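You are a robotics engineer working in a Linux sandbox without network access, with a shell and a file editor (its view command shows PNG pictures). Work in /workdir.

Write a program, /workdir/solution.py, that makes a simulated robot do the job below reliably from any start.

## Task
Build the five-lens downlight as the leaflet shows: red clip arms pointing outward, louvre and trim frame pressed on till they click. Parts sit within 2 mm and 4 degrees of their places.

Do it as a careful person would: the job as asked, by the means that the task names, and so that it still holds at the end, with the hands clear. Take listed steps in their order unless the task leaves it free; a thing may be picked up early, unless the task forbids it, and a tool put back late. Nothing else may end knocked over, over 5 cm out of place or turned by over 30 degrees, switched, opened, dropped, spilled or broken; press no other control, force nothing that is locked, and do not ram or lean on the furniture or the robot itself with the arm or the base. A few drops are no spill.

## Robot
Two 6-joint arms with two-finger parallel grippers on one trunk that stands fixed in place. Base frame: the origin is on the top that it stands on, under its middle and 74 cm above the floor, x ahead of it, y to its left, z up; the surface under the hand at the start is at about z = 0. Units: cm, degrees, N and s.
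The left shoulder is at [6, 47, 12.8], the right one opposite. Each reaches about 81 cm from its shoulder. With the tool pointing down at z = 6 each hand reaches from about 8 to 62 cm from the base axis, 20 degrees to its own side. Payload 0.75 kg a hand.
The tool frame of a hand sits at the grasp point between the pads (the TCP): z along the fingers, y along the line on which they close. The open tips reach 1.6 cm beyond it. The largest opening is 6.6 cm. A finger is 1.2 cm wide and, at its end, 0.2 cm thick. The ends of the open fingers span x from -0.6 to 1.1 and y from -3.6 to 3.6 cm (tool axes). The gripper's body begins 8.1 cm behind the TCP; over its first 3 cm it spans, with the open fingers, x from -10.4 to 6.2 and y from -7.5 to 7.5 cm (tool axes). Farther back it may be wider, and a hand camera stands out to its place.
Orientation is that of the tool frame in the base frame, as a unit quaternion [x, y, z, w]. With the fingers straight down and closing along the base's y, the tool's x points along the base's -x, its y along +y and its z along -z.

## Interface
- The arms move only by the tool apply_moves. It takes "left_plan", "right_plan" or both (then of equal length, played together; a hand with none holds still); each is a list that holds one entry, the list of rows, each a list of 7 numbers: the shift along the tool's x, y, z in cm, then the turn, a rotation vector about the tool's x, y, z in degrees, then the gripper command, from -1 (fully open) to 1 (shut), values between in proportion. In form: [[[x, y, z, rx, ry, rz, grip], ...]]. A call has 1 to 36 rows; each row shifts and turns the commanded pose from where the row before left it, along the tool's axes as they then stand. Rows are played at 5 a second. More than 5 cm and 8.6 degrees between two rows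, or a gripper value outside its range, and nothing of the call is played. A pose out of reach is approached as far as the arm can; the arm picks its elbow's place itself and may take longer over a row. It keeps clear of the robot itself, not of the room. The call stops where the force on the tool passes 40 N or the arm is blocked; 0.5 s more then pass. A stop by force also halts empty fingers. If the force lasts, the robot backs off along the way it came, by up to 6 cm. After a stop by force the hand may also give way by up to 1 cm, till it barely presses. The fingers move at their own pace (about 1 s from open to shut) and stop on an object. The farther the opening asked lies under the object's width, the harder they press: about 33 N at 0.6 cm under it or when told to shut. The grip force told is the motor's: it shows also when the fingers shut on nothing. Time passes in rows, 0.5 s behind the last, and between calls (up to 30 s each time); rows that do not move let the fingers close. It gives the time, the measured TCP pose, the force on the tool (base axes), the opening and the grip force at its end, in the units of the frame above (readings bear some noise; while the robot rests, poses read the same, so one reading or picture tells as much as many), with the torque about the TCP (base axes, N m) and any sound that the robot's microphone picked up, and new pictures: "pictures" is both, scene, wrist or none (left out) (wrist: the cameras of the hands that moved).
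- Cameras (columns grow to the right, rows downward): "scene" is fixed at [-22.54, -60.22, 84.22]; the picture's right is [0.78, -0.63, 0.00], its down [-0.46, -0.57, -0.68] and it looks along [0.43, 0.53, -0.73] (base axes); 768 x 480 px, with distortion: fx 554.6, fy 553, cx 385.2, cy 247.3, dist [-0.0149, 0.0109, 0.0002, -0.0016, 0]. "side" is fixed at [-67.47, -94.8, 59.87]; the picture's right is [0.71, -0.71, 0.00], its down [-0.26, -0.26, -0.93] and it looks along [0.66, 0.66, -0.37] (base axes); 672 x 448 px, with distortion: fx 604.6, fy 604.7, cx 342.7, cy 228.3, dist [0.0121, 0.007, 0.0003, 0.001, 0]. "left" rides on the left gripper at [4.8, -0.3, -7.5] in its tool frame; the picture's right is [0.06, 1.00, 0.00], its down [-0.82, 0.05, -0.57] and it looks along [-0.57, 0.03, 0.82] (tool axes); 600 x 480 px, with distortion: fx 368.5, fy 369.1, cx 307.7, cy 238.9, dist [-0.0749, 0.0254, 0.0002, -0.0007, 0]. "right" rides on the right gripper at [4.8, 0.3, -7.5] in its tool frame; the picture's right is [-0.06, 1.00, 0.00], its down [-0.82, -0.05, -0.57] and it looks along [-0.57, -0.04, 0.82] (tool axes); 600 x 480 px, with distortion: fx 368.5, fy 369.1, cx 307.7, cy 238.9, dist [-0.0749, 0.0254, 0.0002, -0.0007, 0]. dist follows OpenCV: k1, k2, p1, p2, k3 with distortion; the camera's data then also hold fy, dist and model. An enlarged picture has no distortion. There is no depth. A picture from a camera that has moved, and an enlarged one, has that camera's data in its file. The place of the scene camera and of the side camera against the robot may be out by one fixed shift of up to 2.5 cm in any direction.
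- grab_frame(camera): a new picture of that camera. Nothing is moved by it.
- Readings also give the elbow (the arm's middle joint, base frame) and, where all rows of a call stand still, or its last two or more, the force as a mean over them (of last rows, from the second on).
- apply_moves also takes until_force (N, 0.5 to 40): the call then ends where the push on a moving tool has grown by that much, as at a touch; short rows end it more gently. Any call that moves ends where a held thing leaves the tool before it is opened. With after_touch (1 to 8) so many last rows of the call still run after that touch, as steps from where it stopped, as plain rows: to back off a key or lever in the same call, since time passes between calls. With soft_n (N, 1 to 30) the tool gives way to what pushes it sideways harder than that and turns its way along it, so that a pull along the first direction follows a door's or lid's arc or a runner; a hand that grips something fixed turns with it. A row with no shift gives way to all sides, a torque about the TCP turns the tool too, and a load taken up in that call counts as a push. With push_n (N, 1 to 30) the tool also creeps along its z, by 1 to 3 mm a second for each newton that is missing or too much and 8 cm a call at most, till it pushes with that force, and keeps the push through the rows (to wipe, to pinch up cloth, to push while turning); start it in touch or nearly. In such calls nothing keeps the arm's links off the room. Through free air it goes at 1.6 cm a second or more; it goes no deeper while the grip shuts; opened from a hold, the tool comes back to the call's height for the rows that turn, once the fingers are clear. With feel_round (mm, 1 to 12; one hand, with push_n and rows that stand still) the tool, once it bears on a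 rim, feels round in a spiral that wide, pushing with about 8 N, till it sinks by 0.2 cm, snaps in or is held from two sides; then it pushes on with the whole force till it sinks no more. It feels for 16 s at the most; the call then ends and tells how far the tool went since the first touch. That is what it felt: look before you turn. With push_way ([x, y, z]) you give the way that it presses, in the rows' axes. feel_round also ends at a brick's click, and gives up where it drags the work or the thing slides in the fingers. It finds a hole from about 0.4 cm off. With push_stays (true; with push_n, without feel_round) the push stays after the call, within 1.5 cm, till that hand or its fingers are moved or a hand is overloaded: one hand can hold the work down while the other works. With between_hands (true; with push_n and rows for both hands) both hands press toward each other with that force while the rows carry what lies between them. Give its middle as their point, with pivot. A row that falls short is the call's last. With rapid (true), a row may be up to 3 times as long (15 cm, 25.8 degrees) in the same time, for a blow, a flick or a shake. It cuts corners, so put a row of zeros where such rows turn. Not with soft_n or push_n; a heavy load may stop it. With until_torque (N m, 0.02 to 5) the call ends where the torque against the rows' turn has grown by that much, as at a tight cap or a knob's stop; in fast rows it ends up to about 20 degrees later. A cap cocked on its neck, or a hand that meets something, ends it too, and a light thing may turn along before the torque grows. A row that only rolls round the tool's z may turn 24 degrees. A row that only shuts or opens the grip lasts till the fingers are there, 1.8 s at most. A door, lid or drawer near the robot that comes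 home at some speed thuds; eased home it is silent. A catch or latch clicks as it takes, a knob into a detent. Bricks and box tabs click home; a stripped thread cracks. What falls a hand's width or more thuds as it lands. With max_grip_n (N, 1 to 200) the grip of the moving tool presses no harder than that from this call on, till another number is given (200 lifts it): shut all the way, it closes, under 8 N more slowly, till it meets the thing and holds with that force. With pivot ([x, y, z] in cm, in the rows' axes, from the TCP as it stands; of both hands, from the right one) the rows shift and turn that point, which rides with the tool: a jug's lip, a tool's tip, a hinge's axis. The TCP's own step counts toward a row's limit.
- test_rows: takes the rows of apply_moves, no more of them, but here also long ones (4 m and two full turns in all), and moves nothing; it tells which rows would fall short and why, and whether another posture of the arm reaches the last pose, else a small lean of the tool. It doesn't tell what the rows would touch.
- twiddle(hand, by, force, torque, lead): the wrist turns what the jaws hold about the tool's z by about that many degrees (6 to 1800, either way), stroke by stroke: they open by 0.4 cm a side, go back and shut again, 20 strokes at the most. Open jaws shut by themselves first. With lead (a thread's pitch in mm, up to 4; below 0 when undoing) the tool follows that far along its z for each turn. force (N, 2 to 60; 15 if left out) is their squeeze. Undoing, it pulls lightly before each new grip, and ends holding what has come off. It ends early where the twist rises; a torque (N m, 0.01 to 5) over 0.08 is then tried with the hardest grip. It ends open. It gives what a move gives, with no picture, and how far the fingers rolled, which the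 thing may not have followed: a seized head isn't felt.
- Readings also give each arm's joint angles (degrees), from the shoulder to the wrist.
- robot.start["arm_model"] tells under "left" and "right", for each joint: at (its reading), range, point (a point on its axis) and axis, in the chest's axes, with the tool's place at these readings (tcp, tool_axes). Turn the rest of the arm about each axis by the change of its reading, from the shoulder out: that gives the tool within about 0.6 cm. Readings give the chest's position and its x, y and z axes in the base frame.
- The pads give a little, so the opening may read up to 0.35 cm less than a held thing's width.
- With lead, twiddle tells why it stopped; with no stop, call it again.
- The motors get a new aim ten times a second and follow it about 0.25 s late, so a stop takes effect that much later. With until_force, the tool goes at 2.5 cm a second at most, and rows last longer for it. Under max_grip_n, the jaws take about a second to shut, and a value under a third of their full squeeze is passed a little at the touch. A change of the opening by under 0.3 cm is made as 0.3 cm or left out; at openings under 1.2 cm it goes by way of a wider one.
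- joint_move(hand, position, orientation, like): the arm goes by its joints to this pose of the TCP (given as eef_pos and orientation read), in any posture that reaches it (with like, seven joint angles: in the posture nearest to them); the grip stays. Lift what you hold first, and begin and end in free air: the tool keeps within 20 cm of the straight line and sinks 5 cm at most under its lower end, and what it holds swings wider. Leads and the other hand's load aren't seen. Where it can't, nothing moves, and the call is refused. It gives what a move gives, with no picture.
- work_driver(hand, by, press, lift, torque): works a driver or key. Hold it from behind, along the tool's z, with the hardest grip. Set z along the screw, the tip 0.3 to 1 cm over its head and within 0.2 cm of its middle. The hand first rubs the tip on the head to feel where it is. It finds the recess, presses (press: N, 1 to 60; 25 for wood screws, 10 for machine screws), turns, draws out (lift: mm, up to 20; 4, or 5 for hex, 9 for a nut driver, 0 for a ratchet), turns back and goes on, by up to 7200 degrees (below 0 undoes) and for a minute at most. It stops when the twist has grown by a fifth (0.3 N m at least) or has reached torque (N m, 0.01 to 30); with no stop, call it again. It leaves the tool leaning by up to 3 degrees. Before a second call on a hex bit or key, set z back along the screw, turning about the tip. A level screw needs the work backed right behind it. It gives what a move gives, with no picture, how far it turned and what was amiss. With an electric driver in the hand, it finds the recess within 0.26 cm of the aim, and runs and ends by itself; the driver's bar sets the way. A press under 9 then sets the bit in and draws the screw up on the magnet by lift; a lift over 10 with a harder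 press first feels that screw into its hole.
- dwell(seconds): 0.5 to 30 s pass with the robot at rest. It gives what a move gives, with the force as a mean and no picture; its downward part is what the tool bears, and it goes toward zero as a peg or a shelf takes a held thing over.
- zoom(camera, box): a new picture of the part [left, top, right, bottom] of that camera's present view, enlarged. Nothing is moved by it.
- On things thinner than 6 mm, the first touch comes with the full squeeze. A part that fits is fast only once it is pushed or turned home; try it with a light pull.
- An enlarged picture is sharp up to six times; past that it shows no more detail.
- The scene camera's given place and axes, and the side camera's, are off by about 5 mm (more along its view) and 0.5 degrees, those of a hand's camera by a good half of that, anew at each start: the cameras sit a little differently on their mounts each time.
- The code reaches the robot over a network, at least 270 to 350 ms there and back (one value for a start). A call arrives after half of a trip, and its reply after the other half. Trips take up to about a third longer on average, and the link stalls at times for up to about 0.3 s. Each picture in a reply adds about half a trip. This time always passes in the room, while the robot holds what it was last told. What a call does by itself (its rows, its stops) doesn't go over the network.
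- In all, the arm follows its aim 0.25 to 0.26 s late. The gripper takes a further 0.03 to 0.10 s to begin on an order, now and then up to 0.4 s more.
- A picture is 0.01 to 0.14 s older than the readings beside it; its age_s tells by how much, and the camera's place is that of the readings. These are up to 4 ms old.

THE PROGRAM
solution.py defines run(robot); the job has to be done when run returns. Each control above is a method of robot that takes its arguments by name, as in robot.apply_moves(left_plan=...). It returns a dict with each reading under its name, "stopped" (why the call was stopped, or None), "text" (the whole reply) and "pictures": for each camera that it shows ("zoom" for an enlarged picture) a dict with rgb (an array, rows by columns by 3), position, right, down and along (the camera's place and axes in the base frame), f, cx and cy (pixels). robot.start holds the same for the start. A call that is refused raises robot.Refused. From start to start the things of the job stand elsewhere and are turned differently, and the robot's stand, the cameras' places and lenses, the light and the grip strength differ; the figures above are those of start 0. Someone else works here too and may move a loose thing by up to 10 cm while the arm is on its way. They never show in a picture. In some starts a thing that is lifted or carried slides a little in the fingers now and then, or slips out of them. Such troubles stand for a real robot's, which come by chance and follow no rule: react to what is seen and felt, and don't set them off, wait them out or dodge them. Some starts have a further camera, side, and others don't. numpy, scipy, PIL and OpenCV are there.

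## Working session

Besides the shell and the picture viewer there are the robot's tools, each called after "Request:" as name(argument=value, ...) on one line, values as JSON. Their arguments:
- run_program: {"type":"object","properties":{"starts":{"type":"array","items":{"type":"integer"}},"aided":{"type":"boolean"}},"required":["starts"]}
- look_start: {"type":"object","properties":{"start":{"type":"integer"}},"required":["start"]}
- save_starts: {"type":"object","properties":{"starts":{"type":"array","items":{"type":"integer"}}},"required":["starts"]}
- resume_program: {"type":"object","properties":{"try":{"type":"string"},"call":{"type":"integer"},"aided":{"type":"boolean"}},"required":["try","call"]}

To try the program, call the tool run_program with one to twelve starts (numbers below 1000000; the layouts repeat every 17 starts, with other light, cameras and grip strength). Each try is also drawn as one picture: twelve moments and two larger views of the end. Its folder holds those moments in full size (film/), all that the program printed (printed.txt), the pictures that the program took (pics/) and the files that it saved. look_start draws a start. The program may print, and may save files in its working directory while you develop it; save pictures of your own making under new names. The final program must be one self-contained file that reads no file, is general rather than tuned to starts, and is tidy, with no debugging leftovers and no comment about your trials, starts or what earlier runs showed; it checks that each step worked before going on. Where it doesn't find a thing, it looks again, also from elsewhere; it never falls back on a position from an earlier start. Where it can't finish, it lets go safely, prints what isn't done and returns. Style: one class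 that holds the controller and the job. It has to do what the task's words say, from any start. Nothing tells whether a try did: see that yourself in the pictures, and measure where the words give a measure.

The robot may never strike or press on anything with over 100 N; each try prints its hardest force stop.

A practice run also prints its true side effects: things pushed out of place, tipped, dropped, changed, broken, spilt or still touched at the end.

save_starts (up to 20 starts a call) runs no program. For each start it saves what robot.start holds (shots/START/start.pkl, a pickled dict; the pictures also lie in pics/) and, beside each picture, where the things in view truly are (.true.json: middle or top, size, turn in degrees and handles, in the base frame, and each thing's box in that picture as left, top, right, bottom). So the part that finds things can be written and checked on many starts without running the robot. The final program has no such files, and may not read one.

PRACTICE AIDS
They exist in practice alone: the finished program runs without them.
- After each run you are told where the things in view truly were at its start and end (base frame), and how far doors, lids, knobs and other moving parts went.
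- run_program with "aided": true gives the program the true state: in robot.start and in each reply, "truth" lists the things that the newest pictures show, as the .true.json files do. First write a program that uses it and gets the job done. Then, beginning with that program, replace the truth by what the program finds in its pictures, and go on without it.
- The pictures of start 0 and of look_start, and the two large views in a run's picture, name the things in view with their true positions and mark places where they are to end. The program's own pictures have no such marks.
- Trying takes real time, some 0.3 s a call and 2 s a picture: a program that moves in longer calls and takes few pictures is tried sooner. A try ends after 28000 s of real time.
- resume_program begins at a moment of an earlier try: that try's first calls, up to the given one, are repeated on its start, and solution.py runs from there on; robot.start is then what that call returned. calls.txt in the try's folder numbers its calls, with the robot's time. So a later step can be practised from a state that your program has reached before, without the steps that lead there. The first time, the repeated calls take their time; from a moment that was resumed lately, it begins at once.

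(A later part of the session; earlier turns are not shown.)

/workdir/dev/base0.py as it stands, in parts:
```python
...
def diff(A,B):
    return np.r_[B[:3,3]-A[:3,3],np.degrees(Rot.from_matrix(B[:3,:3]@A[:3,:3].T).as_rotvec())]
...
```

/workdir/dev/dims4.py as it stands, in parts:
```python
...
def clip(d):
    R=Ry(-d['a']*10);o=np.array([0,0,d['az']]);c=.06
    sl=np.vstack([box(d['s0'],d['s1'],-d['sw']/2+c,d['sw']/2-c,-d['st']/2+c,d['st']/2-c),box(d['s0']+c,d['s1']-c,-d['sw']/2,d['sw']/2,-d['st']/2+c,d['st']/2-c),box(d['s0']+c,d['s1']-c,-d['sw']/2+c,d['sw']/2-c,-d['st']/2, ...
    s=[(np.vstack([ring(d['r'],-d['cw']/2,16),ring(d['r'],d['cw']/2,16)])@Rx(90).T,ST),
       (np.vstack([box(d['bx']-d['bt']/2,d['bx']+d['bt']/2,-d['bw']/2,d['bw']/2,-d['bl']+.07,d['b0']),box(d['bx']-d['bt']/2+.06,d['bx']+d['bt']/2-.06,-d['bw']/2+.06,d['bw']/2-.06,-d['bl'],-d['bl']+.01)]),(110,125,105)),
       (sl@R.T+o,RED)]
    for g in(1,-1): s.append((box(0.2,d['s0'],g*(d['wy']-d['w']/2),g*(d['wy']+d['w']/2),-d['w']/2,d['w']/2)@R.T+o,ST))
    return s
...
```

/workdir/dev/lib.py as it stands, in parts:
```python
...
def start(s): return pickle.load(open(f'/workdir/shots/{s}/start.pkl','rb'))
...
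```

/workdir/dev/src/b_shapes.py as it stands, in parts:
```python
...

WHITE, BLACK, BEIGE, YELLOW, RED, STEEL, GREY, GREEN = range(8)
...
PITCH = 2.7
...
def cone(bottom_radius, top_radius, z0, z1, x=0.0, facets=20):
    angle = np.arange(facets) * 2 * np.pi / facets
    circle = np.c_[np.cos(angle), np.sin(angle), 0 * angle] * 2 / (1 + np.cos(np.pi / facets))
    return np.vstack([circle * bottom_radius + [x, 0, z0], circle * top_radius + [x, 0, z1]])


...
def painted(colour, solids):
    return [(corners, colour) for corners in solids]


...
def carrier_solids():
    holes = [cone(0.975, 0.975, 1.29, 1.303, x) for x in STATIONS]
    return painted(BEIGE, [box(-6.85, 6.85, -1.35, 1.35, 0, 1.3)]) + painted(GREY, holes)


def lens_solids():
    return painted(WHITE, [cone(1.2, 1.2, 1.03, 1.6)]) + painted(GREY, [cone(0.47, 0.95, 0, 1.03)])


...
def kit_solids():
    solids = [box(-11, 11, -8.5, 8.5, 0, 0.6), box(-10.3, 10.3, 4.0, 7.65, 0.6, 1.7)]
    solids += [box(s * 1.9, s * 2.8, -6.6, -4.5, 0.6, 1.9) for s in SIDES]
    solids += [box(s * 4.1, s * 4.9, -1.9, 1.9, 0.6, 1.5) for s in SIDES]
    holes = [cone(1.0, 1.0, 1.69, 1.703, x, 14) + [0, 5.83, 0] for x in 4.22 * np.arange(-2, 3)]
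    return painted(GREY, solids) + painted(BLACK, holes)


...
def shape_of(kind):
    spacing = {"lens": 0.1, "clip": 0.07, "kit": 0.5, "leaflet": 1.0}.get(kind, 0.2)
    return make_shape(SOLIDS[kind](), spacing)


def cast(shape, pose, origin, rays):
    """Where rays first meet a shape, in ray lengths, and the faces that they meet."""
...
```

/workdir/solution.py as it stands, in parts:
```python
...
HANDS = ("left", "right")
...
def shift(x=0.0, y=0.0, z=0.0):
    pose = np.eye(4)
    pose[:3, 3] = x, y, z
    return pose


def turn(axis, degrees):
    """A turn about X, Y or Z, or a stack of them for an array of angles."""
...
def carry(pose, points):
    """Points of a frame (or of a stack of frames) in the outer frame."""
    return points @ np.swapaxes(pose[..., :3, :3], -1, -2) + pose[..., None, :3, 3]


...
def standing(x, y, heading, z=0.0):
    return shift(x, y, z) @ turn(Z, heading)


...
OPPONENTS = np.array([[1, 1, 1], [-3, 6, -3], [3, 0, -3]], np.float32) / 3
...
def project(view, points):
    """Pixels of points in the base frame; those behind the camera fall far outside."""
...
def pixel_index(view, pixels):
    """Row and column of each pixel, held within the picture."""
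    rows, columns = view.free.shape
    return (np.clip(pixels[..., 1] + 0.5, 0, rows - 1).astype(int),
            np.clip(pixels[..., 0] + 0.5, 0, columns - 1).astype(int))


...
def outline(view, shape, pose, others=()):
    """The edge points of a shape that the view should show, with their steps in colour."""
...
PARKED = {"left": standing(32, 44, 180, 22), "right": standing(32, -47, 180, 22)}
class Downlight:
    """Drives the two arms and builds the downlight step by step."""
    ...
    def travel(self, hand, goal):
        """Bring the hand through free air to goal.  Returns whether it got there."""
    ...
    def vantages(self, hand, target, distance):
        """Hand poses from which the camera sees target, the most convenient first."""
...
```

```bash
cd /workdir; cat > dev/src/d_search.py <<'E'


def align(view, shape, pose, reach, headings=(0,)):
    """The pose slid across the picture, by up to reach pixels, to where its edges match best."""
    if "slopes" not in vars(view):
        soft = cv2.GaussianBlur(view.rgb, (0, 0), 2.2) @ OPPONENTS.T
        slopes = np.stack([cv2.Sobel(soft, -1, 1, 0), cv2.Sobel(soft, -1, 0, 1)], 2) / 8
        view.slopes = slopes / (norm(slopes, axis=(2, 3), keepdims=True) + 4)
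    steps = np.array(list(product(range(-reach, reach + 1, 3), repeat=2)))
    best, result = -np.inf, pose
    for heading in headings:
        trial = pose @ turn(Z, heading)
        edges = outline(view, shape, trial)
        if len(edges.points) < 12:
            continue
        some = np.linspace(0, len(edges.points) - 1, 160).astype(int)
        spots = carry(trial, edges.points[some])
        index = pixel_index(view, project(view, spots) + steps[:, None])
        match = np.einsum("snij,ni,nj->sn", view.slopes[index], edges.normal[some], edges.hue[some])
        score = np.where(view.free[index] > 0, match, 0.1) @ edges.weight[some] / edges.weight[some].sum()
        score -= 0.03 * (steps ** 2).sum(1) / reach ** 2
        if score.max() > best:
            best, middle = score.max(), spots.mean(0)
            rates = project(view, middle + 1e-3 * view.camera[:3, :2].T) - project(view, middle)
            slide = view.camera[:3, :2] @ np.linalg.solve(rates.T * 1e3, steps[score.argmax()])
            result = shift(*slide) @ trial
    return result


# ---------------------------------------------------------- searching the table

CELL = 0.3
TABLE_X, TABLE_Y = np.meshgrid(np.arange(-24, 68, CELL), np.arange(-66, 62, CELL), indexing="ij")


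def colour_classes(view):
    """How much each pixel looks like each colour, with the green mat as white balance."""
    red, green, blue = np.moveaxis(view.rgb, -1, 0)
    mat = (green > 1.25 * red) & (green > 1.08 * blue) & (green > 40)
    balance = PALETTE[GREEN] / np.median(view.rgb[mat], 0) if mat.mean() > 0.01 else 1.0
    red, green, blue = np.moveaxis(view.rgb * np.float32(balance), -1, 0)
    light = (red + green + blue) / 3
    greenness = (green - np.maximum(red, blue)) / (light + 10)
    warmth = ((red + green) / 2 - blue) / (light + 10)
    redness = (red - green) / (light + 10)

    def ramp(value, start, end):
        return np.clip((value - start) / (end - start), 0, 1)

    classes = np.zeros((len(PALETTE),) + light.shape, np.float32)
    classes[GREEN] = ramp(greenness, 0.06, 0.13) * ramp(light, 15, 30)
    plain = 1 - classes[GREEN]
    classes[WHITE] = plain * ramp(light, 125, 185) * ramp(warmth, 0.26, 0.16)
    classes[BLACK] = plain * ramp(light, 90, 55)
    classes[BEIGE] = ramp(warmth, 0.08, 0.16) * ramp(light, 95, 135) * ramp(redness, 0.4, 0.25)
    classes[YELLOW] = ramp(warmth, 0.14, 0.4) * ramp(light, 100, 140) * ramp(redness, 0.6, 0.4)
    classes[RED] = ramp(redness, 0.25, 0.55) * ramp((green - blue) / (light + 10), 0.5, 0.35)
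    classes[GREY] = plain * ramp(light, 50, 75) * ramp(light, 200, 170) * ramp(np.abs(warmth), 0.18, 0.1)
    return classes


def table_map(view, height):
    """The view's colour classes laid out on the table's grid, for things of that height.
    Cells that the view does not show hold a middling value."""
    if "maps" not in vars(view):
        view.maps, view.classes = {}, colour_classes(view)
        view.classes[:, view.free == 0] = 0.3
    level = round(height / 0.6)
    if level not in view.maps:
        grid = np.stack([TABLE_X, TABLE_Y, np.full(TABLE_X.shape, level * 0.6)], -1)
        rows, columns = pixel_index(view, project(view, grid))
        view.maps[level] = np.ascontiguousarray(view.classes[:, rows, columns])
    return view.maps[level]


def template(shape):
    """Points on a shape's top by colour, and a ring of points on the ground round it."""
    size = (shape.high - shape.low)[:2]
    spacing = np.sqrt(size.prod() / 500)
    axes = [np.arange(low + spacing / 2, high, spacing) for low, high in zip(shape.low[:2], shape.high)]
    eye = np.array([0, 0, 500.0])
    rays = np.stack(np.meshgrid(*axes, [0.0]), -1).reshape(-1, 3) - eye
    reach, face = cast(shape, np.eye(4), eye, rays)
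    hit = np.isfinite(reach)
    spots, colours = eye + rays[hit] * reach[hit, None], shape.colours[face[hit]]
    groups = {colour: spots[colours == colour] for colour in set(colours) - {STEEL, SHADE}}
    groups = {colour: points[np.linspace(0, len(points) - 1, 37).astype(int)]
              for colour, points in groups.items() if len(points) > 8}
    circle = cone(1, 1, 0, 0)[:20, None, :2] * (0.45 + 0.01 * size.max())
    rim = cv2.convexHull(np.float32(shape.corners[:, :2] + circle).reshape(-1, 2))[:, 0]
    rim = np.vstack([rim, rim[:1]])
    run = np.r_[0, np.cumsum(norm(np.diff(rim, axis=0), axis=1))]
    marks = np.linspace(0, run[-1], 36, endpoint=False)
    ring = np.c_[np.interp(marks, run, rim[:, 0]), np.interp(marks, run, rim[:, 1]), 0 * marks]
    return groups, ring, np.bincount(colours, minlength=len(PALETTE))[list(groups)].argmax()


def spot(view, shape, headings, count, kit=None):
    """The places (score, pose) where a shape's top and the ground round it match the view
    best.  The ground is the green mat, or the grey kitting board at the pose kit."""
    groups, ring, largest = template(shape)
    main = list(groups)[largest]
    on_kit = 0.0
    if kit is not None:
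        local = carry(inv(kit), np.stack([TABLE_X, TABLE_Y, 0 * TABLE_X], -1))
        on_kit = (np.abs(local) < shape_of("kit").high + 3).all(-1)
    levels = [table_map(view, z) for z in (0, min(shape.high[2], 6.0))]
    ground = np.max([np.maximum(level[GREEN], level[GREY] * on_kit) for level in levels], 0)
    ground = ground.astype(np.float32)
    width = int((shape.high - shape.low)[:2].min() / CELL)
    present = table_map(view, groups[main][:, 2].min())[main]
    likely = cv2.blur(np.float32(present > 0.4), (width, width)) > 0.15
    likely &= cv2.blur(np.float32(ground > 0.5), (2 * width + 6,) * 2) > 0.2
    stride = 1 + (width > 30) * 2
    likely[np.arange(likely.shape[0]) % stride > 0] = False
    likely[:, np.arange(likely.shape[1]) % stride > 0] = False
    cells = np.flatnonzero(likely)

    def mean_over(points, heading, layers):
        steps = np.round(carry(turn(Z, heading), points)[:, :2] / CELL).astype(int) @ [ground.shape[1], 1]
        return np.mean([layer.take(cells + step, mode="clip") for step, layer in zip(steps, layers)], 0)

    scores = np.zeros((len(headings), len(cells)))
    for row, heading in zip(scores, headings):
        inside = [mean_over(points, heading, [table_map(view, z)[colour] for z in points[:, 2]])
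                  for colour, points in groups.items()]
        row[:] = (inside[largest] + np.mean(inside, 0)) / 2 * mean_over(ring, heading, [ground] * len(ring))
    x, y, best, found = TABLE_X.flat[cells], TABLE_Y.flat[cells], scores.max(0), []
    while len(found) < count and best.max(initial=0) > 0.1:
        i = best.argmax()
        found.append((best[i], standing(x[i], y[i], headings[scores[:, i].argmax()])))
        best[np.hypot(x - x[i], y - y[i]) < max(2.0, 0.6 * shape.high[0])] = 0
    return found
E
python3 - <<'E'
p='dev/src/b_shapes.py';s=open(p).read()
s=s.replace("STEEL, GREY, GREEN = range(8)","STEEL, SHADE, GREY, GREEN = range(9)")
s=s.replace("""PALETTE = np.array([[235, 232, 225], [45, 44, 44], [225, 205, 155], [240, 180, 40],
                    [225, 65, 45], [165, 155, 140], [140, 138, 140], [74, 110, 87]], float)""",
"""PALETTE = np.array([[235, 232, 225], [45, 44, 44], [225, 205, 155], [240, 180, 40], [225, 65, 45],
                    [165, 155, 140], [95, 95, 85], [140, 138, 140], [74, 110, 87]], float)""")
s=s.replace("painted(GREY, holes)","painted(SHADE, holes)").replace("painted(BLACK, holes)","painted(SHADE, holes)")
s=s.replace("return painted(WHITE, [cone(1.2, 1.2, 1.03, 1.6)]) + painted(GREY, [cone(0.47, 0.95, 0, 1.03)])","return painted(WHITE, [cone(1.2, 1.2, 1.03, 1.6), cone(0.47, 0.95, 0, 1.03)])")
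open(p,'w').write(s)
E
cat > dev/x_survey.py <<'E'

import pickle
np.set_printoptions(precision=2,suppress=True,linewidth=170)
def run(robot):
    d=Downlight(robot);log=[]
    lf=SimpleNamespace(kind='leaflet',pose=standing(46,0,0),bounds=[shape_of('leaflet').planes.astype(float)]);d.things.append(lf)
    def snap(cam,tag):
        p=robot.grab_frame(camera=cam)['pictures'][cam];log.append((tag,cam,p,{k:v for k,v in d.state.items() if k!='pictures'}))
    for h in HANDS: d.travel(h,PARKED[h]);snap(h,'parked')
    snap('scene','parked')
    o=[]
    for h,g in(('left',1),('right',-1)):
        for t in((38,30),(30,6),(8,8),(14,26)):
            V=d.vantages(h,(t[0],g*t[1],0),42)
            o.append(any(d.travel(h,v) for v in V[:3]))
            snap(h,t)
        if h=='left':
            for t in robot.start['truth']:
                if t['name']=='spring clip' or (t['name']=='cone lens' and (t['tilt']>5 or t['centre'][2]>1.2)):
                    V=d.vantages(h,(*t['centre'][:2],1),22)
                    o.append(any(d.travel(h,v) for v in V[:3]));snap(h,t)
        d.travel(h,PARKED[h])
    print(o)
    pickle.dump((robot.start,log),open('survey.pkl','wb'))
E
cat dev/src/*.py dev/x_survey.py > solution.py; python3 -c "import solution"
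```

```text
(no output)
```

Request:
run_program(starts=[30,31,24,25], aided=true)

```text
start 30: the program ran to its end; ended at 61 s after 47 calls; force stops 0; side effects: none; picture: runs/015_start30/film.png
truly, at the start (base frame, cm): narrow downlight body middle [27.2, -10.0, 1.4], turned 91.0 degrees; wide led board middle [29.2, 21.3, 1.7], turned -82.0 degrees; lens carrier middle [36.5, -27.8, 0.7], turned 8.0 degrees; cone lens middle [46.8, 23.5, 0.8], turned 58.0 degrees; cone lens middle [37.5, 5.2, 0.8], turned -29.0 degrees; cone lens middle [23.2, 16.0, 1.4], turned 170.0 degrees; cone lens middle [31.2, 33.5, 0.9], turned -165.0 degrees; cone lens middle [9.1, 2.5, 0.8], turned 5.0 degrees; spring clip middle [29.7, 41.1, 0.3], turned -50.0 degrees; spring clip middle [45.7, 8.3, 0.3], turned 115.0 degrees; glare louvre middle [39.7, -9.0, 1.3], turned 135.0 degrees; trim frame middle [31.5, -37.5, 0.6], turned -168.0 degrees; leaflet middle [60.5, -1.5, 13.3], turned -87.0 degrees; kitting board middle [29.2, 21.3, 1.0], turned -82.0 degrees
truly, at the end (base frame, cm): narrow downlight body middle [27.2, -10.0, 1.4], turned 91.0 degrees; wide led board middle [29.2, 21.3, 1.7], turned -82.0 degrees; lens carrier middle [36.5, -27.8, 0.7], turned 8.0 degrees; cone lens middle [46.8, 23.5, 0.8], turned 58.0 degrees; cone lens middle [37.5, 5.2, 0.8], turned -29.0 degrees; cone lens middle [23.2, 16.0, 1.4], turned 170.0 degrees; cone lens middle [31.2, 33.5, 0.9], turned -165.0 degrees; cone lens middle [9.1, 2.5, 0.8], turned 5.0 degrees; spring clip middle [29.7, 41.1, 0.3], turned -50.0 degrees; spring clip middle [45.7, 8.3, 0.3], turned 115.0 degrees; glare louvre middle [39.7, -9.0, 1.3], turned 135.0 degrees;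 trim frame middle [31.5, -37.5, 0.6], turned -168.0 degrees; kitting board middle [29.2, 21.3, 1.0], turned -82.0 degrees
[True, True, True, True, True, True, True, True, True, True, True, True]

start 31: the program ran to its end; ended at 58 s after 44 calls; force stops 0; side effects: none; picture: runs/015_start31/film.png
truly, at the start (base frame, cm): narrow downlight body middle [26.3, -30.2, 1.4], turned 77.0 degrees; wide led board middle [27.2, 22.1, 1.7], turned -91.0 degrees; lens carrier middle [2.0, -16.0, 0.7], turned 18.0 degrees; cone lens middle [43.4, 27.2, 0.8], turned -162.0 degrees; cone lens middle [40.0, 38.5, 0.8], turned -162.0 degrees; cone lens middle [8.4, 18.5, 0.8], turned -161.0 degrees; cone lens middle [18.4, 33.9, 0.9], turned -63.0 degrees; cone lens middle [24.8, 3.9, 0.8], turned 73.0 degrees; spring clip middle [31.0, 5.6, 0.3], turned -8.0 degrees; spring clip middle [3.1, 17.3, 0.3], turned -83.0 degrees; glare louvre middle [21.8, -13.6, 1.3], turned -28.0 degrees; trim frame middle [35.7, -30.0, 0.6], turned -96.0 degrees; kitting board middle [27.2, 22.1, 1.0], turned -91.0 degrees; leaflet middle [55.3, 0.9, 13.3], turned -88.0 degrees
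truly, at the end (base frame, cm): narrow downlight body middle [26.3, -30.2, 1.4], turned 77.0 degrees; wide led board middle [27.2, 22.1, 1.7], turned -91.0 degrees; lens carrier middle [2.0, -16.0, 0.7], turned 18.0 degrees; cone lens middle [43.4, 27.2, 0.8], turned -162.0 degrees; cone lens middle [40.0, 38.5, 0.8], turned -162.0 degrees; cone lens middle [8.4, 18.5, 0.8], turned -161.0 degrees; cone lens middle [18.4, 33.9, 0.9], turned -63.0 degrees; cone lens middle [24.8, 3.9, 0.8], turned 73.0 degrees; spring clip middle [31.0, 5.6, 0.3], turned -8.0 degrees; spring clip middle [3.1, 17.3, 0.3], turned -83.0 degrees; glare louvre middle [21.8, -13.6, 1.3], turned -28.0 degrees; trim frame middle [35.7, -30.0, 0.6], turned -96.0 degrees; kitting board middle [27.2, 22.1, 1.0], turned -91.0 degrees
[True, True, True, True, True, True, True, True, True, True, True]

start 24: the program ran to its end; ended at 59 s after 47 calls; force stops 0; side effects: none; picture: runs/015_start24/film.png
truly, at the start (base frame, cm): narrow downlight body middle [30.4, 0.9, 1.4], turned -119.0 degrees; wide led board middle [31.3, 21.9, 1.7], turned -91.0 degrees; lens carrier middle [10.2, -7.4, 0.7], turned 69.0 degrees; cone lens middle [45.0, 22.9, 0.8], turned 170.0 degrees; cone lens middle [25.9, 28.8, 1.4], turned 90.0 degrees; cone lens middle [16.1, 24.6, 0.8], turned 43.0 degrees; cone lens middle [50.7, 27.6, 0.8], turned 101.0 degrees; cone lens middle [29.2, 12.1, 1.4], turned 0.0 degrees; spring clip middle [16.7, 7.6, 0.3], turned 161.0 degrees; spring clip middle [14.8, 29.0, 0.3], turned -9.0 degrees; glare louvre middle [34.1, -29.3, 1.3], turned 70.0 degrees; trim frame middle [42.5, -9.9, 0.6], turned 72.0 degrees; kitting board middle [31.3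, 21.9, 1.0], turned -91.0 degrees; leaflet middle [59.9, 0.5, 13.3], turned -91.0 degrees
truly, at the end (base frame, cm): narrow downlight body middle [30.4, 0.9, 1.4], turned -119.0 degrees; wide led board middle [31.3, 21.9, 1.7], turned -91.0 degrees; lens carrier middle [10.2, -7.4, 0.7], turned 69.0 degrees; cone lens middle [45.0, 22.9, 0.8], turned 170.0 degrees; cone lens middle [25.9, 28.8, 1.4], turned 90.0 degrees; cone lens middle [16.1, 24.6, 0.8], turned 43.0 degrees; cone lens middle [50.7, 27.6, 0.8], turned 101.0 degrees; cone lens middle [29.2, 12.1, 1.4], turned 0.0 degrees; spring clip middle [16.7, 7.6, 0.3], turned 161.0 degrees; spring clip middle [14.8, 29.0, 0.3], turned -9.0 degrees; glare louvre middle [34.1, -29.3, 1.3], turned 70.0 degrees; trim frame middle [42.5, -9.9, 0.6], turned 72.0 degrees; kitting board middle [31.3, 21.9, 1.0], turned -91.0 degrees
[True, True, True, True, True, True, True, True, True, True, True, True]

start 25: the program ran to its end; ended at 68 s after 50 calls; force stops 0; side effects: none; picture: runs/015_start25/film.png
truly, at the start (base frame, cm): narrow downlight body middle [22.7, 7.8, 1.4], turned -170.0 degrees; wide led board middle [31.5, 24.2, 1.7], turned -90.0 degrees; lens carrier middle [30.4, -15.5, 0.7], turned 175.0 degrees; cone lens middle [19.0, 14.0, 0.8], turned -5.0 degrees; cone lens middle [16.4, 29.6, 0.8], turned -156.0 degrees; cone lens middle [25.4, 36.0, 0.9], turned 75.0 degrees; cone lens middle [27.1, 30.1, 1.4], turned -52.0 degrees; cone lens middle [24.5, 14.4, 1.4], turned -92.0 degrees; spring clip middle [49.0, 36.6, 0.3], turned 153.0 degrees; spring clip middle [45.3, 13.2, 0.3], turned -70.0 degrees; glare louvre middle [19.7, -5.6, 1.3], turned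 153.0 degrees; trim frame middle [41.2, -31.1, 0.6], turned -82.0 degrees; kitting board middle [31.5, 24.2, 1.0], turned -90.0 degrees; leaflet middle [59.8, -1.1, 13.3], turned -90.0 degrees
truly, at the end (base frame, cm): narrow downlight body middle [22.7, 7.8, 1.4], turned -170.0 degrees; wide led board middle [31.5, 24.2, 1.7], turned -90.0 degrees; lens carrier middle [30.4, -15.5, 0.7], turned 175.0 degrees; cone lens middle [19.0, 14.0, 0.8], turned -5.0 degrees; cone lens middle [16.4, 29.6, 0.8], turned -156.0 degrees; cone lens middle [25.4, 36.0, 0.9], turned 75.0 degrees; cone lens middle [27.1, 30.1, 1.4], turned -52.0 degrees; cone lens middle [24.5, 14.4, 1.4], turned -92.0 degrees; spring clip middle [49.0, 36.6, 0.3], turned 153.0 degrees; spring clip middle [45.3, 13.2, 0.3], turned -70.0 degrees; glare louvre middle [19.7, -5.6, 1.3], turned 153.0 degrees; trim frame middle [41.2, -31.1, 0.6], turned -82.0 degrees; kitting board middle [31.5, 24.2, 1.0], turned -90.0 degrees
[True, True, True, True, True, True, True, True, True, True, True, True, True]
```

```bash
cd /workdir; ls; ls dev dev/src; wc -l dev/src/*; cat dev/src/a_head.py dev/src/b_shapes.py
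```

```text
dev
pics
runs
shots
solution.py
start0
v
dev:
an1.py
an2.py
an3.py
an4.py
an5.py
an6.py
base0.py
dims.py
dims2.py
dims3.py
dims4.py
dims5.py
dims6.py
lib.py
mont.py
ortho.py
plot.py
src
t_kin.py
t_spot.py
vis0.py
x_mast.py
x_survey.py

dev/src:
a_head.py
b_shapes.py
c_vision.py
d_search.py
e_motion.py
  167 dev/src/a_head.py
  138 dev/src/b_shapes.py
  129 dev/src/c_vision.py
  133 dev/src/d_search.py
  219 dev/src/e_motion.py
  786 total
"""Assemble the five-lens downlight with two arms and their hand cameras.

Lengths are in cm, angles in degrees, and poses are 4 x 4 matrices in the base
frame.  A hand's pose is that of its pinch frame: the origin lies between the
very ends of the fingers, z points up to the wrist and x towards the camera.
A part's frame has x along its length and z up, as it stands in the product.
"""
from functools import lru_cache
from itertools import product
from types import SimpleNamespace

import cv2
import numpy as np
from numpy.linalg import inv, norm
from scipy.spatial import ConvexHull
from scipy.spatial.transform import Rotation

X, Y, Z = 0, 1, 2
HANDS = ("left", "right")


# ---------------------------------------------------------------- rigid motions

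def shift(x=0.0, y=0.0, z=0.0):
    pose = np.eye(4)
    pose[:3, 3] = x, y, z
    return pose


def turn(axis, degrees):
    """A turn about X, Y or Z, or a stack of them for an array of angles."""
    angle = np.radians(degrees)
    pose = np.tile(np.eye(4), np.shape(angle) + (1, 1))
    i, j = (axis + 1) % 3, (axis + 2) % 3
    pose[..., i, i] = pose[..., j, j] = np.cos(angle)
    pose[..., j, i] = np.sin(angle)
    pose[..., i, j] = -np.sin(angle)
    return pose


def moved(pose, step):
    """The pose after a shift and a turn about its origin, both in base axes."""
    result = shift(*(pose[:3, 3] + step[:3]))
    result[:3, :3] = Rotation.from_rotvec(step[3:], degrees=True).as_matrix() @ pose[:3, :3]
    return result


def between(start, end):
    """The step for which moved(start, step) is end."""
    rotation = Rotation.from_matrix(end[:3, :3] @ start[:3, :3].T)
    return np.r_[end[:3, 3] - start[:3, 3], rotation.as_rotvec(degrees=True)]


def seen_from(frame, pose):
    """The step from frame to pose, in the frame's own axes."""
    return between(np.eye(4), inv(frame) @ pose)


def carry(pose, points):
    """Points of a frame (or of a stack of frames) in the outer frame."""
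    return points @ np.swapaxes(pose[..., :3, :3], -1, -2) + pose[..., None, :3, 3]


def tilt_of(pose):
    return np.degrees(np.arccos(np.clip(pose[2, 2], -1, 1)))


def heading_of(pose):
    return np.degrees(np.arctan2(pose[1, 0], pose[0, 0]))


def standing(x, y, heading, z=0.0):
    return shift(x, y, z) @ turn(Z, heading)


# ------------------------------------------------------------------------- arms

SHOULDER = {"left": (6.0, 47.0, 12.8), "right": (6.0, -47.0, 12.8)}
ELBOW = (6.0, 0.0, 30.0)
FOREARM = 30.0
TOOL_TO_PINCH = shift(0.365, 0, 1.65) @ turn(X, 180)
WRIST_TO_PINCH = shift(19.97) @ turn(Y, 90) @ TOOL_TO_PINCH
# Turned further inwards than this, the waist brings the arm against its own foot.
JOINT_LOW = {"left": [-75, -60, -84, -150, 12, -171], "right": [-48, -60, -84, -150, 12, -171]}
JOINT_HIGH = {"left": [48, 68, 84, 150, 123, 171], "right": [75, 68, 84, 150, 123, 171]}
DEAD_BAND = np.array([0.33, 0.7, 0.5, 0.1, 0.1, 0.3])  # lost to friction, each way
STIFFNESS = np.array([43.0, 265.0, 227.0, 10.0, 37.0, 10.0])  # N m per radian
FULL_GAP = 6.6

# Balls (x, y, z, radius) that cover the links, each in its link's frame.
UPPER_ARM_BALLS = np.array([[0, 0, z, 4.5] for z in (10, 16, 22, 28)] + [[6, 0, 30, 4.5]])
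FOREARM_BALLS = np.array([[x, 0, 0, 4.0] for x in (5, 10, 15, 20, 25, 30)])
GRIPPER_BALLS = np.array(
    [[-0.4, y, 12.0, 2.7] for y in (-5, -2, 2, 5)]
    + [[x, y, 12.2, 2.7] for x in (-4.5, -8.2) for y in (-1.5, 1.5)]
    + [[4.0, 0, 11.0, 2.2], [-0.4, 0, 16.5, 3.5], [-5.0, 0, 16.0, 3.0]])


def link_poses(hand, joints):
    """Poses of upper arm, forearm and hand for one posture or a stack of them."""
    q = np.moveaxis(joints, -1, 0)
    upper = shift(*SHOULDER[hand]) @ turn(Z, q[0]) @ turn(Y, q[1])
    fore = upper @ shift(*ELBOW) @ turn(Y, q[2])
    wrist = fore @ shift(FOREARM) @ turn(X, q[3]) @ turn(Y, q[4]) @ turn(X, q[5])
    return upper, fore, wrist @ WRIST_TO_PINCH


def hand_pose(hand, joints):
    return link_poses(hand, joints)[2]


def posture(hand, pose):
    """Elbow-up joint angles for hand poses; NaN where they are out of reach."""
    wrist = pose @ inv(WRIST_TO_PINCH)
    x, y, z = np.moveaxis(wrist[..., :3, 3] - SHOULDER[hand], -1, 0)
    out, upper = np.hypot(x, y), norm(ELBOW)
    span = np.hypot(out, z)
    cosine = (upper ** 2 + span ** 2 - FOREARM ** 2) / (2 * upper * span)
    rise = np.arctan2(z, out) + np.arccos(np.where(cosine < 1, cosine, np.nan))
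    waist = np.degrees(np.arctan2(y, x))
    shoulder = np.degrees(np.arctan2(ELBOW[2], ELBOW[0]) - rise)
    dip = -np.degrees(np.arctan2(z - upper * np.sin(rise), out - upper * np.cos(rise)))
    m = turn(Y, -dip) @ turn(Z, -waist) @ wrist
    angles = [np.arctan2(m[..., 1, 0], -m[..., 2, 0]), np.arccos(np.clip(m[..., 0, 0], -1, 1)),
              np.arctan2(m[..., 0, 1], m[..., 0, 2])]
    return np.stack([waist, shoulder, dip - shoulder, *np.degrees(angles)], -1)


def joint_room(hand, joints):
    """Degrees left to the nearest joint limit; negative beyond it or out of reach."""
    room = np.minimum(joints - JOINT_LOW[hand], JOINT_HIGH[hand] - joints).min(-1)
    return np.nan_to_num(room, nan=-1.0)


def jacobian(hand, joints):
    """The hand's step for one degree of each joint."""
    poses = hand_pose(hand, joints + np.vstack([np.zeros(6), np.eye(6) * 1e-3]))
    return np.array([between(poses[0], pose) for pose in poses[1:]]).T * 1e3


def placed_balls(pose, balls):
    centres = carry(pose, balls[:, :3])
    return np.concatenate([centres, np.broadcast_to(balls[:, 3:], centres[..., :1].shape)], -1)


def arm_balls(hand, joints, extra=None):
    """Balls that cover an arm, and extra ones that ride in its hand."""
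    riding = GRIPPER_BALLS if extra is None else np.vstack([GRIPPER_BALLS, extra])
    links = zip(link_poses(hand, joints), (UPPER_ARM_BALLS, FOREARM_BALLS, riding))
    return np.concatenate([placed_balls(pose, balls) for pose, balls in links], -2)


def finger_corners(gap, side, length):
    """Corners of a finger's last stretch, which widens towards the wrist."""
    return np.array([[x, side * (gap / 2 + y), z] for z in (0, length)
                     for x in (-0.505 - 0.164 * z, 0.505 + 0.229 * z)
                     for y in (0, 0.15 + 0.327 * z)])


def finger_balls(gap):
    """Small balls that line both fingers."""
    balls = []
    for side, z in product((1, -1), (0.1, 0.5, 1.0, 1.7, 2.6, 4.0, 6.0, 8.0)):
        radius = min(0.08 + 0.165 * z, 1.0)
        for x in np.linspace(radius - 0.505 - 0.164 * z, 0.505 + 0.229 * z - radius, 3):
            balls.append([x, side * (gap / 2 + radius), z, radius])
    return np.array(balls)


# ----------------------------------------------------------------------- shapes

WHITE, BLACK, BEIGE, YELLOW, RED, STEEL, SHADE, GREY, GREEN = range(9)
PALETTE = np.array([[235, 232, 225], [45, 44, 44], [225, 205, 155], [240, 180, 40], [225, 65, 45],
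                    [165, 155, 140], [95, 95, 85], [140, 138, 140], [74, 110, 87]], float)
PITCH = 2.7
STATIONS = PITCH * np.arange(-2, 3)
SIDES = (1, -1)


def box(x0, x1, y0, y1, z0, z1):
    return np.array(list(product((x0, x1), (y0, y1), (z0, z1))), float)


def cone(bottom_radius, top_radius, z0, z1, x=0.0, facets=20):
    angle = np.arange(facets) * 2 * np.pi / facets
    circle = np.c_[np.cos(angle), np.sin(angle), 0 * angle] * 2 / (1 + np.cos(np.pi / facets))
    return np.vstack([circle * bottom_radius + [x, 0, z0], circle * top_radius + [x, 0, z1]])


def walls(outer, inner, z0, z1):
    """Four boxes that frame an opening; outer and inner are half length and half width."""
    (x, y), (a, b) = outer, inner
    return ([box(-x, x, s * b, s * y, z0, z1) for s in SIDES]
            + [box(s * a, s * x, -b, b, z0, z1) for s in SIDES])


def painted(colour, solids):
    return [(corners, colour) for corners in solids]


def body_solids():
    solids = [box(-7.2, 7.2, -1.7, 1.7, 0, 1.72)]
    for end in SIDES:
        solids.append(box(end * 6.9, end * 7.2, -1.7, 1.7, 1.72, 2.8))
        solids += [box(end * 1.3, end * 6.9, s * 1.4, s * 1.7, 1.72, 2.8) for s in SIDES]
        solids += [wall + [end * 7.65, 0, 0] for wall in walls((0.45, 1.03), (0.14, 0.74), 0, 2.06)]
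    return painted(WHITE, solids)


def board_solids():
    diodes = [cone(0.28, 0.28, 0.16, 0.29, x, 10) for x in STATIONS]
    return painted(WHITE, [box(-6.8, 6.8, -1.3, 1.3, 0, 0.16)]) + painted(YELLOW, diodes)


def carrier_solids():
    holes = [cone(0.975, 0.975, 1.29, 1.303, x) for x in STATIONS]
    return painted(BEIGE, [box(-6.85, 6.85, -1.35, 1.35, 0, 1.3)]) + painted(SHADE, holes)


def lens_solids():
    return painted(WHITE, [cone(1.2, 1.2, 1.03, 1.6), cone(0.47, 0.95, 0, 1.03)])


def clip_solids():
    arm = shift(z=0.38) @ turn(Y, -5)
    sleeve = np.vstack([box(1.91, 3.51, -0.85, 0.85, -0.09, 0.09),
                        box(1.99, 3.43, -0.77, 0.77, -0.18, 0.18)])
    wires = [carry(arm, box(0.2, 1.91, s * 0.57, s * 0.72, -0.075, 0.075)) for s in SIDES]
    coil = carry(turn(X, 90), cone(0.48, 0.48, -0.8, 0.8, facets=14))
    blade = box(-0.38, -0.18, -0.7, 0.7, -1.82, -0.38)
    return painted(RED, [carry(arm, sleeve)]) + painted(STEEL, [coil, blade] + wires)


def louvre_solids():
    dividers = [box(x - 0.11, x + 0.11, -1.245, 1.245, 1.2, 2.6) for x in STATIONS[1:] - PITCH / 2]
    return painted(BLACK, walls((7.2, 1.7), (6.645, 1.245), 0, 2.6) + dividers)


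def trim_solids():
    return painted(WHITE, walls((8.15, 2.7), (6.65, 1.25), 0.92, 1.2)
                   + walls((7.45, 1.95), (7.25, 1.75), 0, 0.92))


def kit_solids():
    solids = [box(-11, 11, -8.5, 8.5, 0, 0.6), box(-10.3, 10.3, 4.0, 7.65, 0.6, 1.7)]
    solids += [box(s * 1.9, s * 2.8, -6.6, -4.5, 0.6, 1.9) for s in SIDES]
    solids += [box(s * 4.1, s * 4.9, -1.9, 1.9, 0.6, 1.5) for s in SIDES]
    holes = [cone(1.0, 1.0, 1.69, 1.703, x, 14) + [0, 5.83, 0] for x in 4.22 * np.arange(-2, 3)]
    return painted(GREY, solids) + painted(SHADE, holes)


def leaflet_solids():
    edge = [[x, y, z] for x, z in ((-9.65, 0), (4.0, 26.5), (9.65, 0)) for y in (-21, 21)]
    return painted(WHITE, [np.array(edge)])


SOLIDS = {"body": body_solids, "board": board_solids, "carrier": carrier_solids,
          "lens": lens_solids, "clip": clip_solids, "louvre": louvre_solids,
          "trim": trim_solids, "kit": kit_solids, "leaflet": leaflet_solids}


def make_shape(solids, spacing=0.2):
    """Faces of convex solids for ray casting, and points along their edges."""
    planes, colours, owners, marks = [], [], [], []
    for number, (corners, colour) in enumerate(solids):
        hull = ConvexHull(corners)
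        _, first, face = np.unique(hull.equations.round(5) + 0.0, axis=0,
                                   return_index=True, return_inverse=True)
        planes.append(hull.equations[first])
        colours += [colour] * len(first)
        owners += [number] * len(first)
        for i, k in product(range(len(hull.simplices)), range(3)):
            j = hull.neighbors[i, k]
            if j > i and face[i] != face[j]:
                a, b = corners[np.delete(hull.simplices[i], k)]
                count = max(1, round(norm(b - a) / spacing))
                sides = np.r_[(b - a) / norm(b - a), hull.equations[i, :3], hull.equations[j, :3]]
                marks += [np.r_[a + (b - a) * (n + 0.5) / count, sides] for n in range(count)]
    marks, owners = np.array(marks), np.array(owners)
    corners = np.vstack([corners for corners, _ in solids])
    return SimpleNamespace(
        solids=solids, planes=np.vstack(planes).astype(np.float32), colours=np.array(colours),
        owners=owners, starts=np.flatnonzero(np.diff(owners, prepend=-1)), corners=corners,
        points=marks[:, :3], tangents=marks[:, 3:6], normals=(marks[:, 6:9], marks[:, 9:]),
        low=corners.min(0), high=corners.max(0))


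@lru_cache
def shape_of(kind):
    spacing = {"lens": 0.1, "clip": 0.07, "kit": 0.5, "leaflet": 1.0}.get(kind, 0.2)
    return make_shape(SOLIDS[kind](), spacing)


def cast(shape, pose, origin, rays):
    """Where rays first meet a shape, in ray lengths, and the faces that they meet."""
    origin = carry(inv(pose), origin[None])[0].astype(np.float32)
    slope = (rays @ pose[:3, :3]).astype(np.float32) @ shape.planes[:, :3].T
    slope[np.abs(slope) < 1e-7] = 1e-7
    reach = -(shape.planes[:, :3] @ origin + shape.planes[:, 3]) / slope
    entries = np.where(slope < 0, reach, -np.inf)
    entry = np.maximum.reduceat(entries, shape.starts, 1)
    leave = np.minimum.reduceat(np.where(slope > 0, reach, np.inf), shape.starts, 1)
    entry[(entry >= leave) | (entry <= 0)] = np.inf
    nearest = entry.argmin(1)
    return entry.min(1), np.where(shape.owners == nearest[:, None], entries, -np.inf).argmax(1)
```

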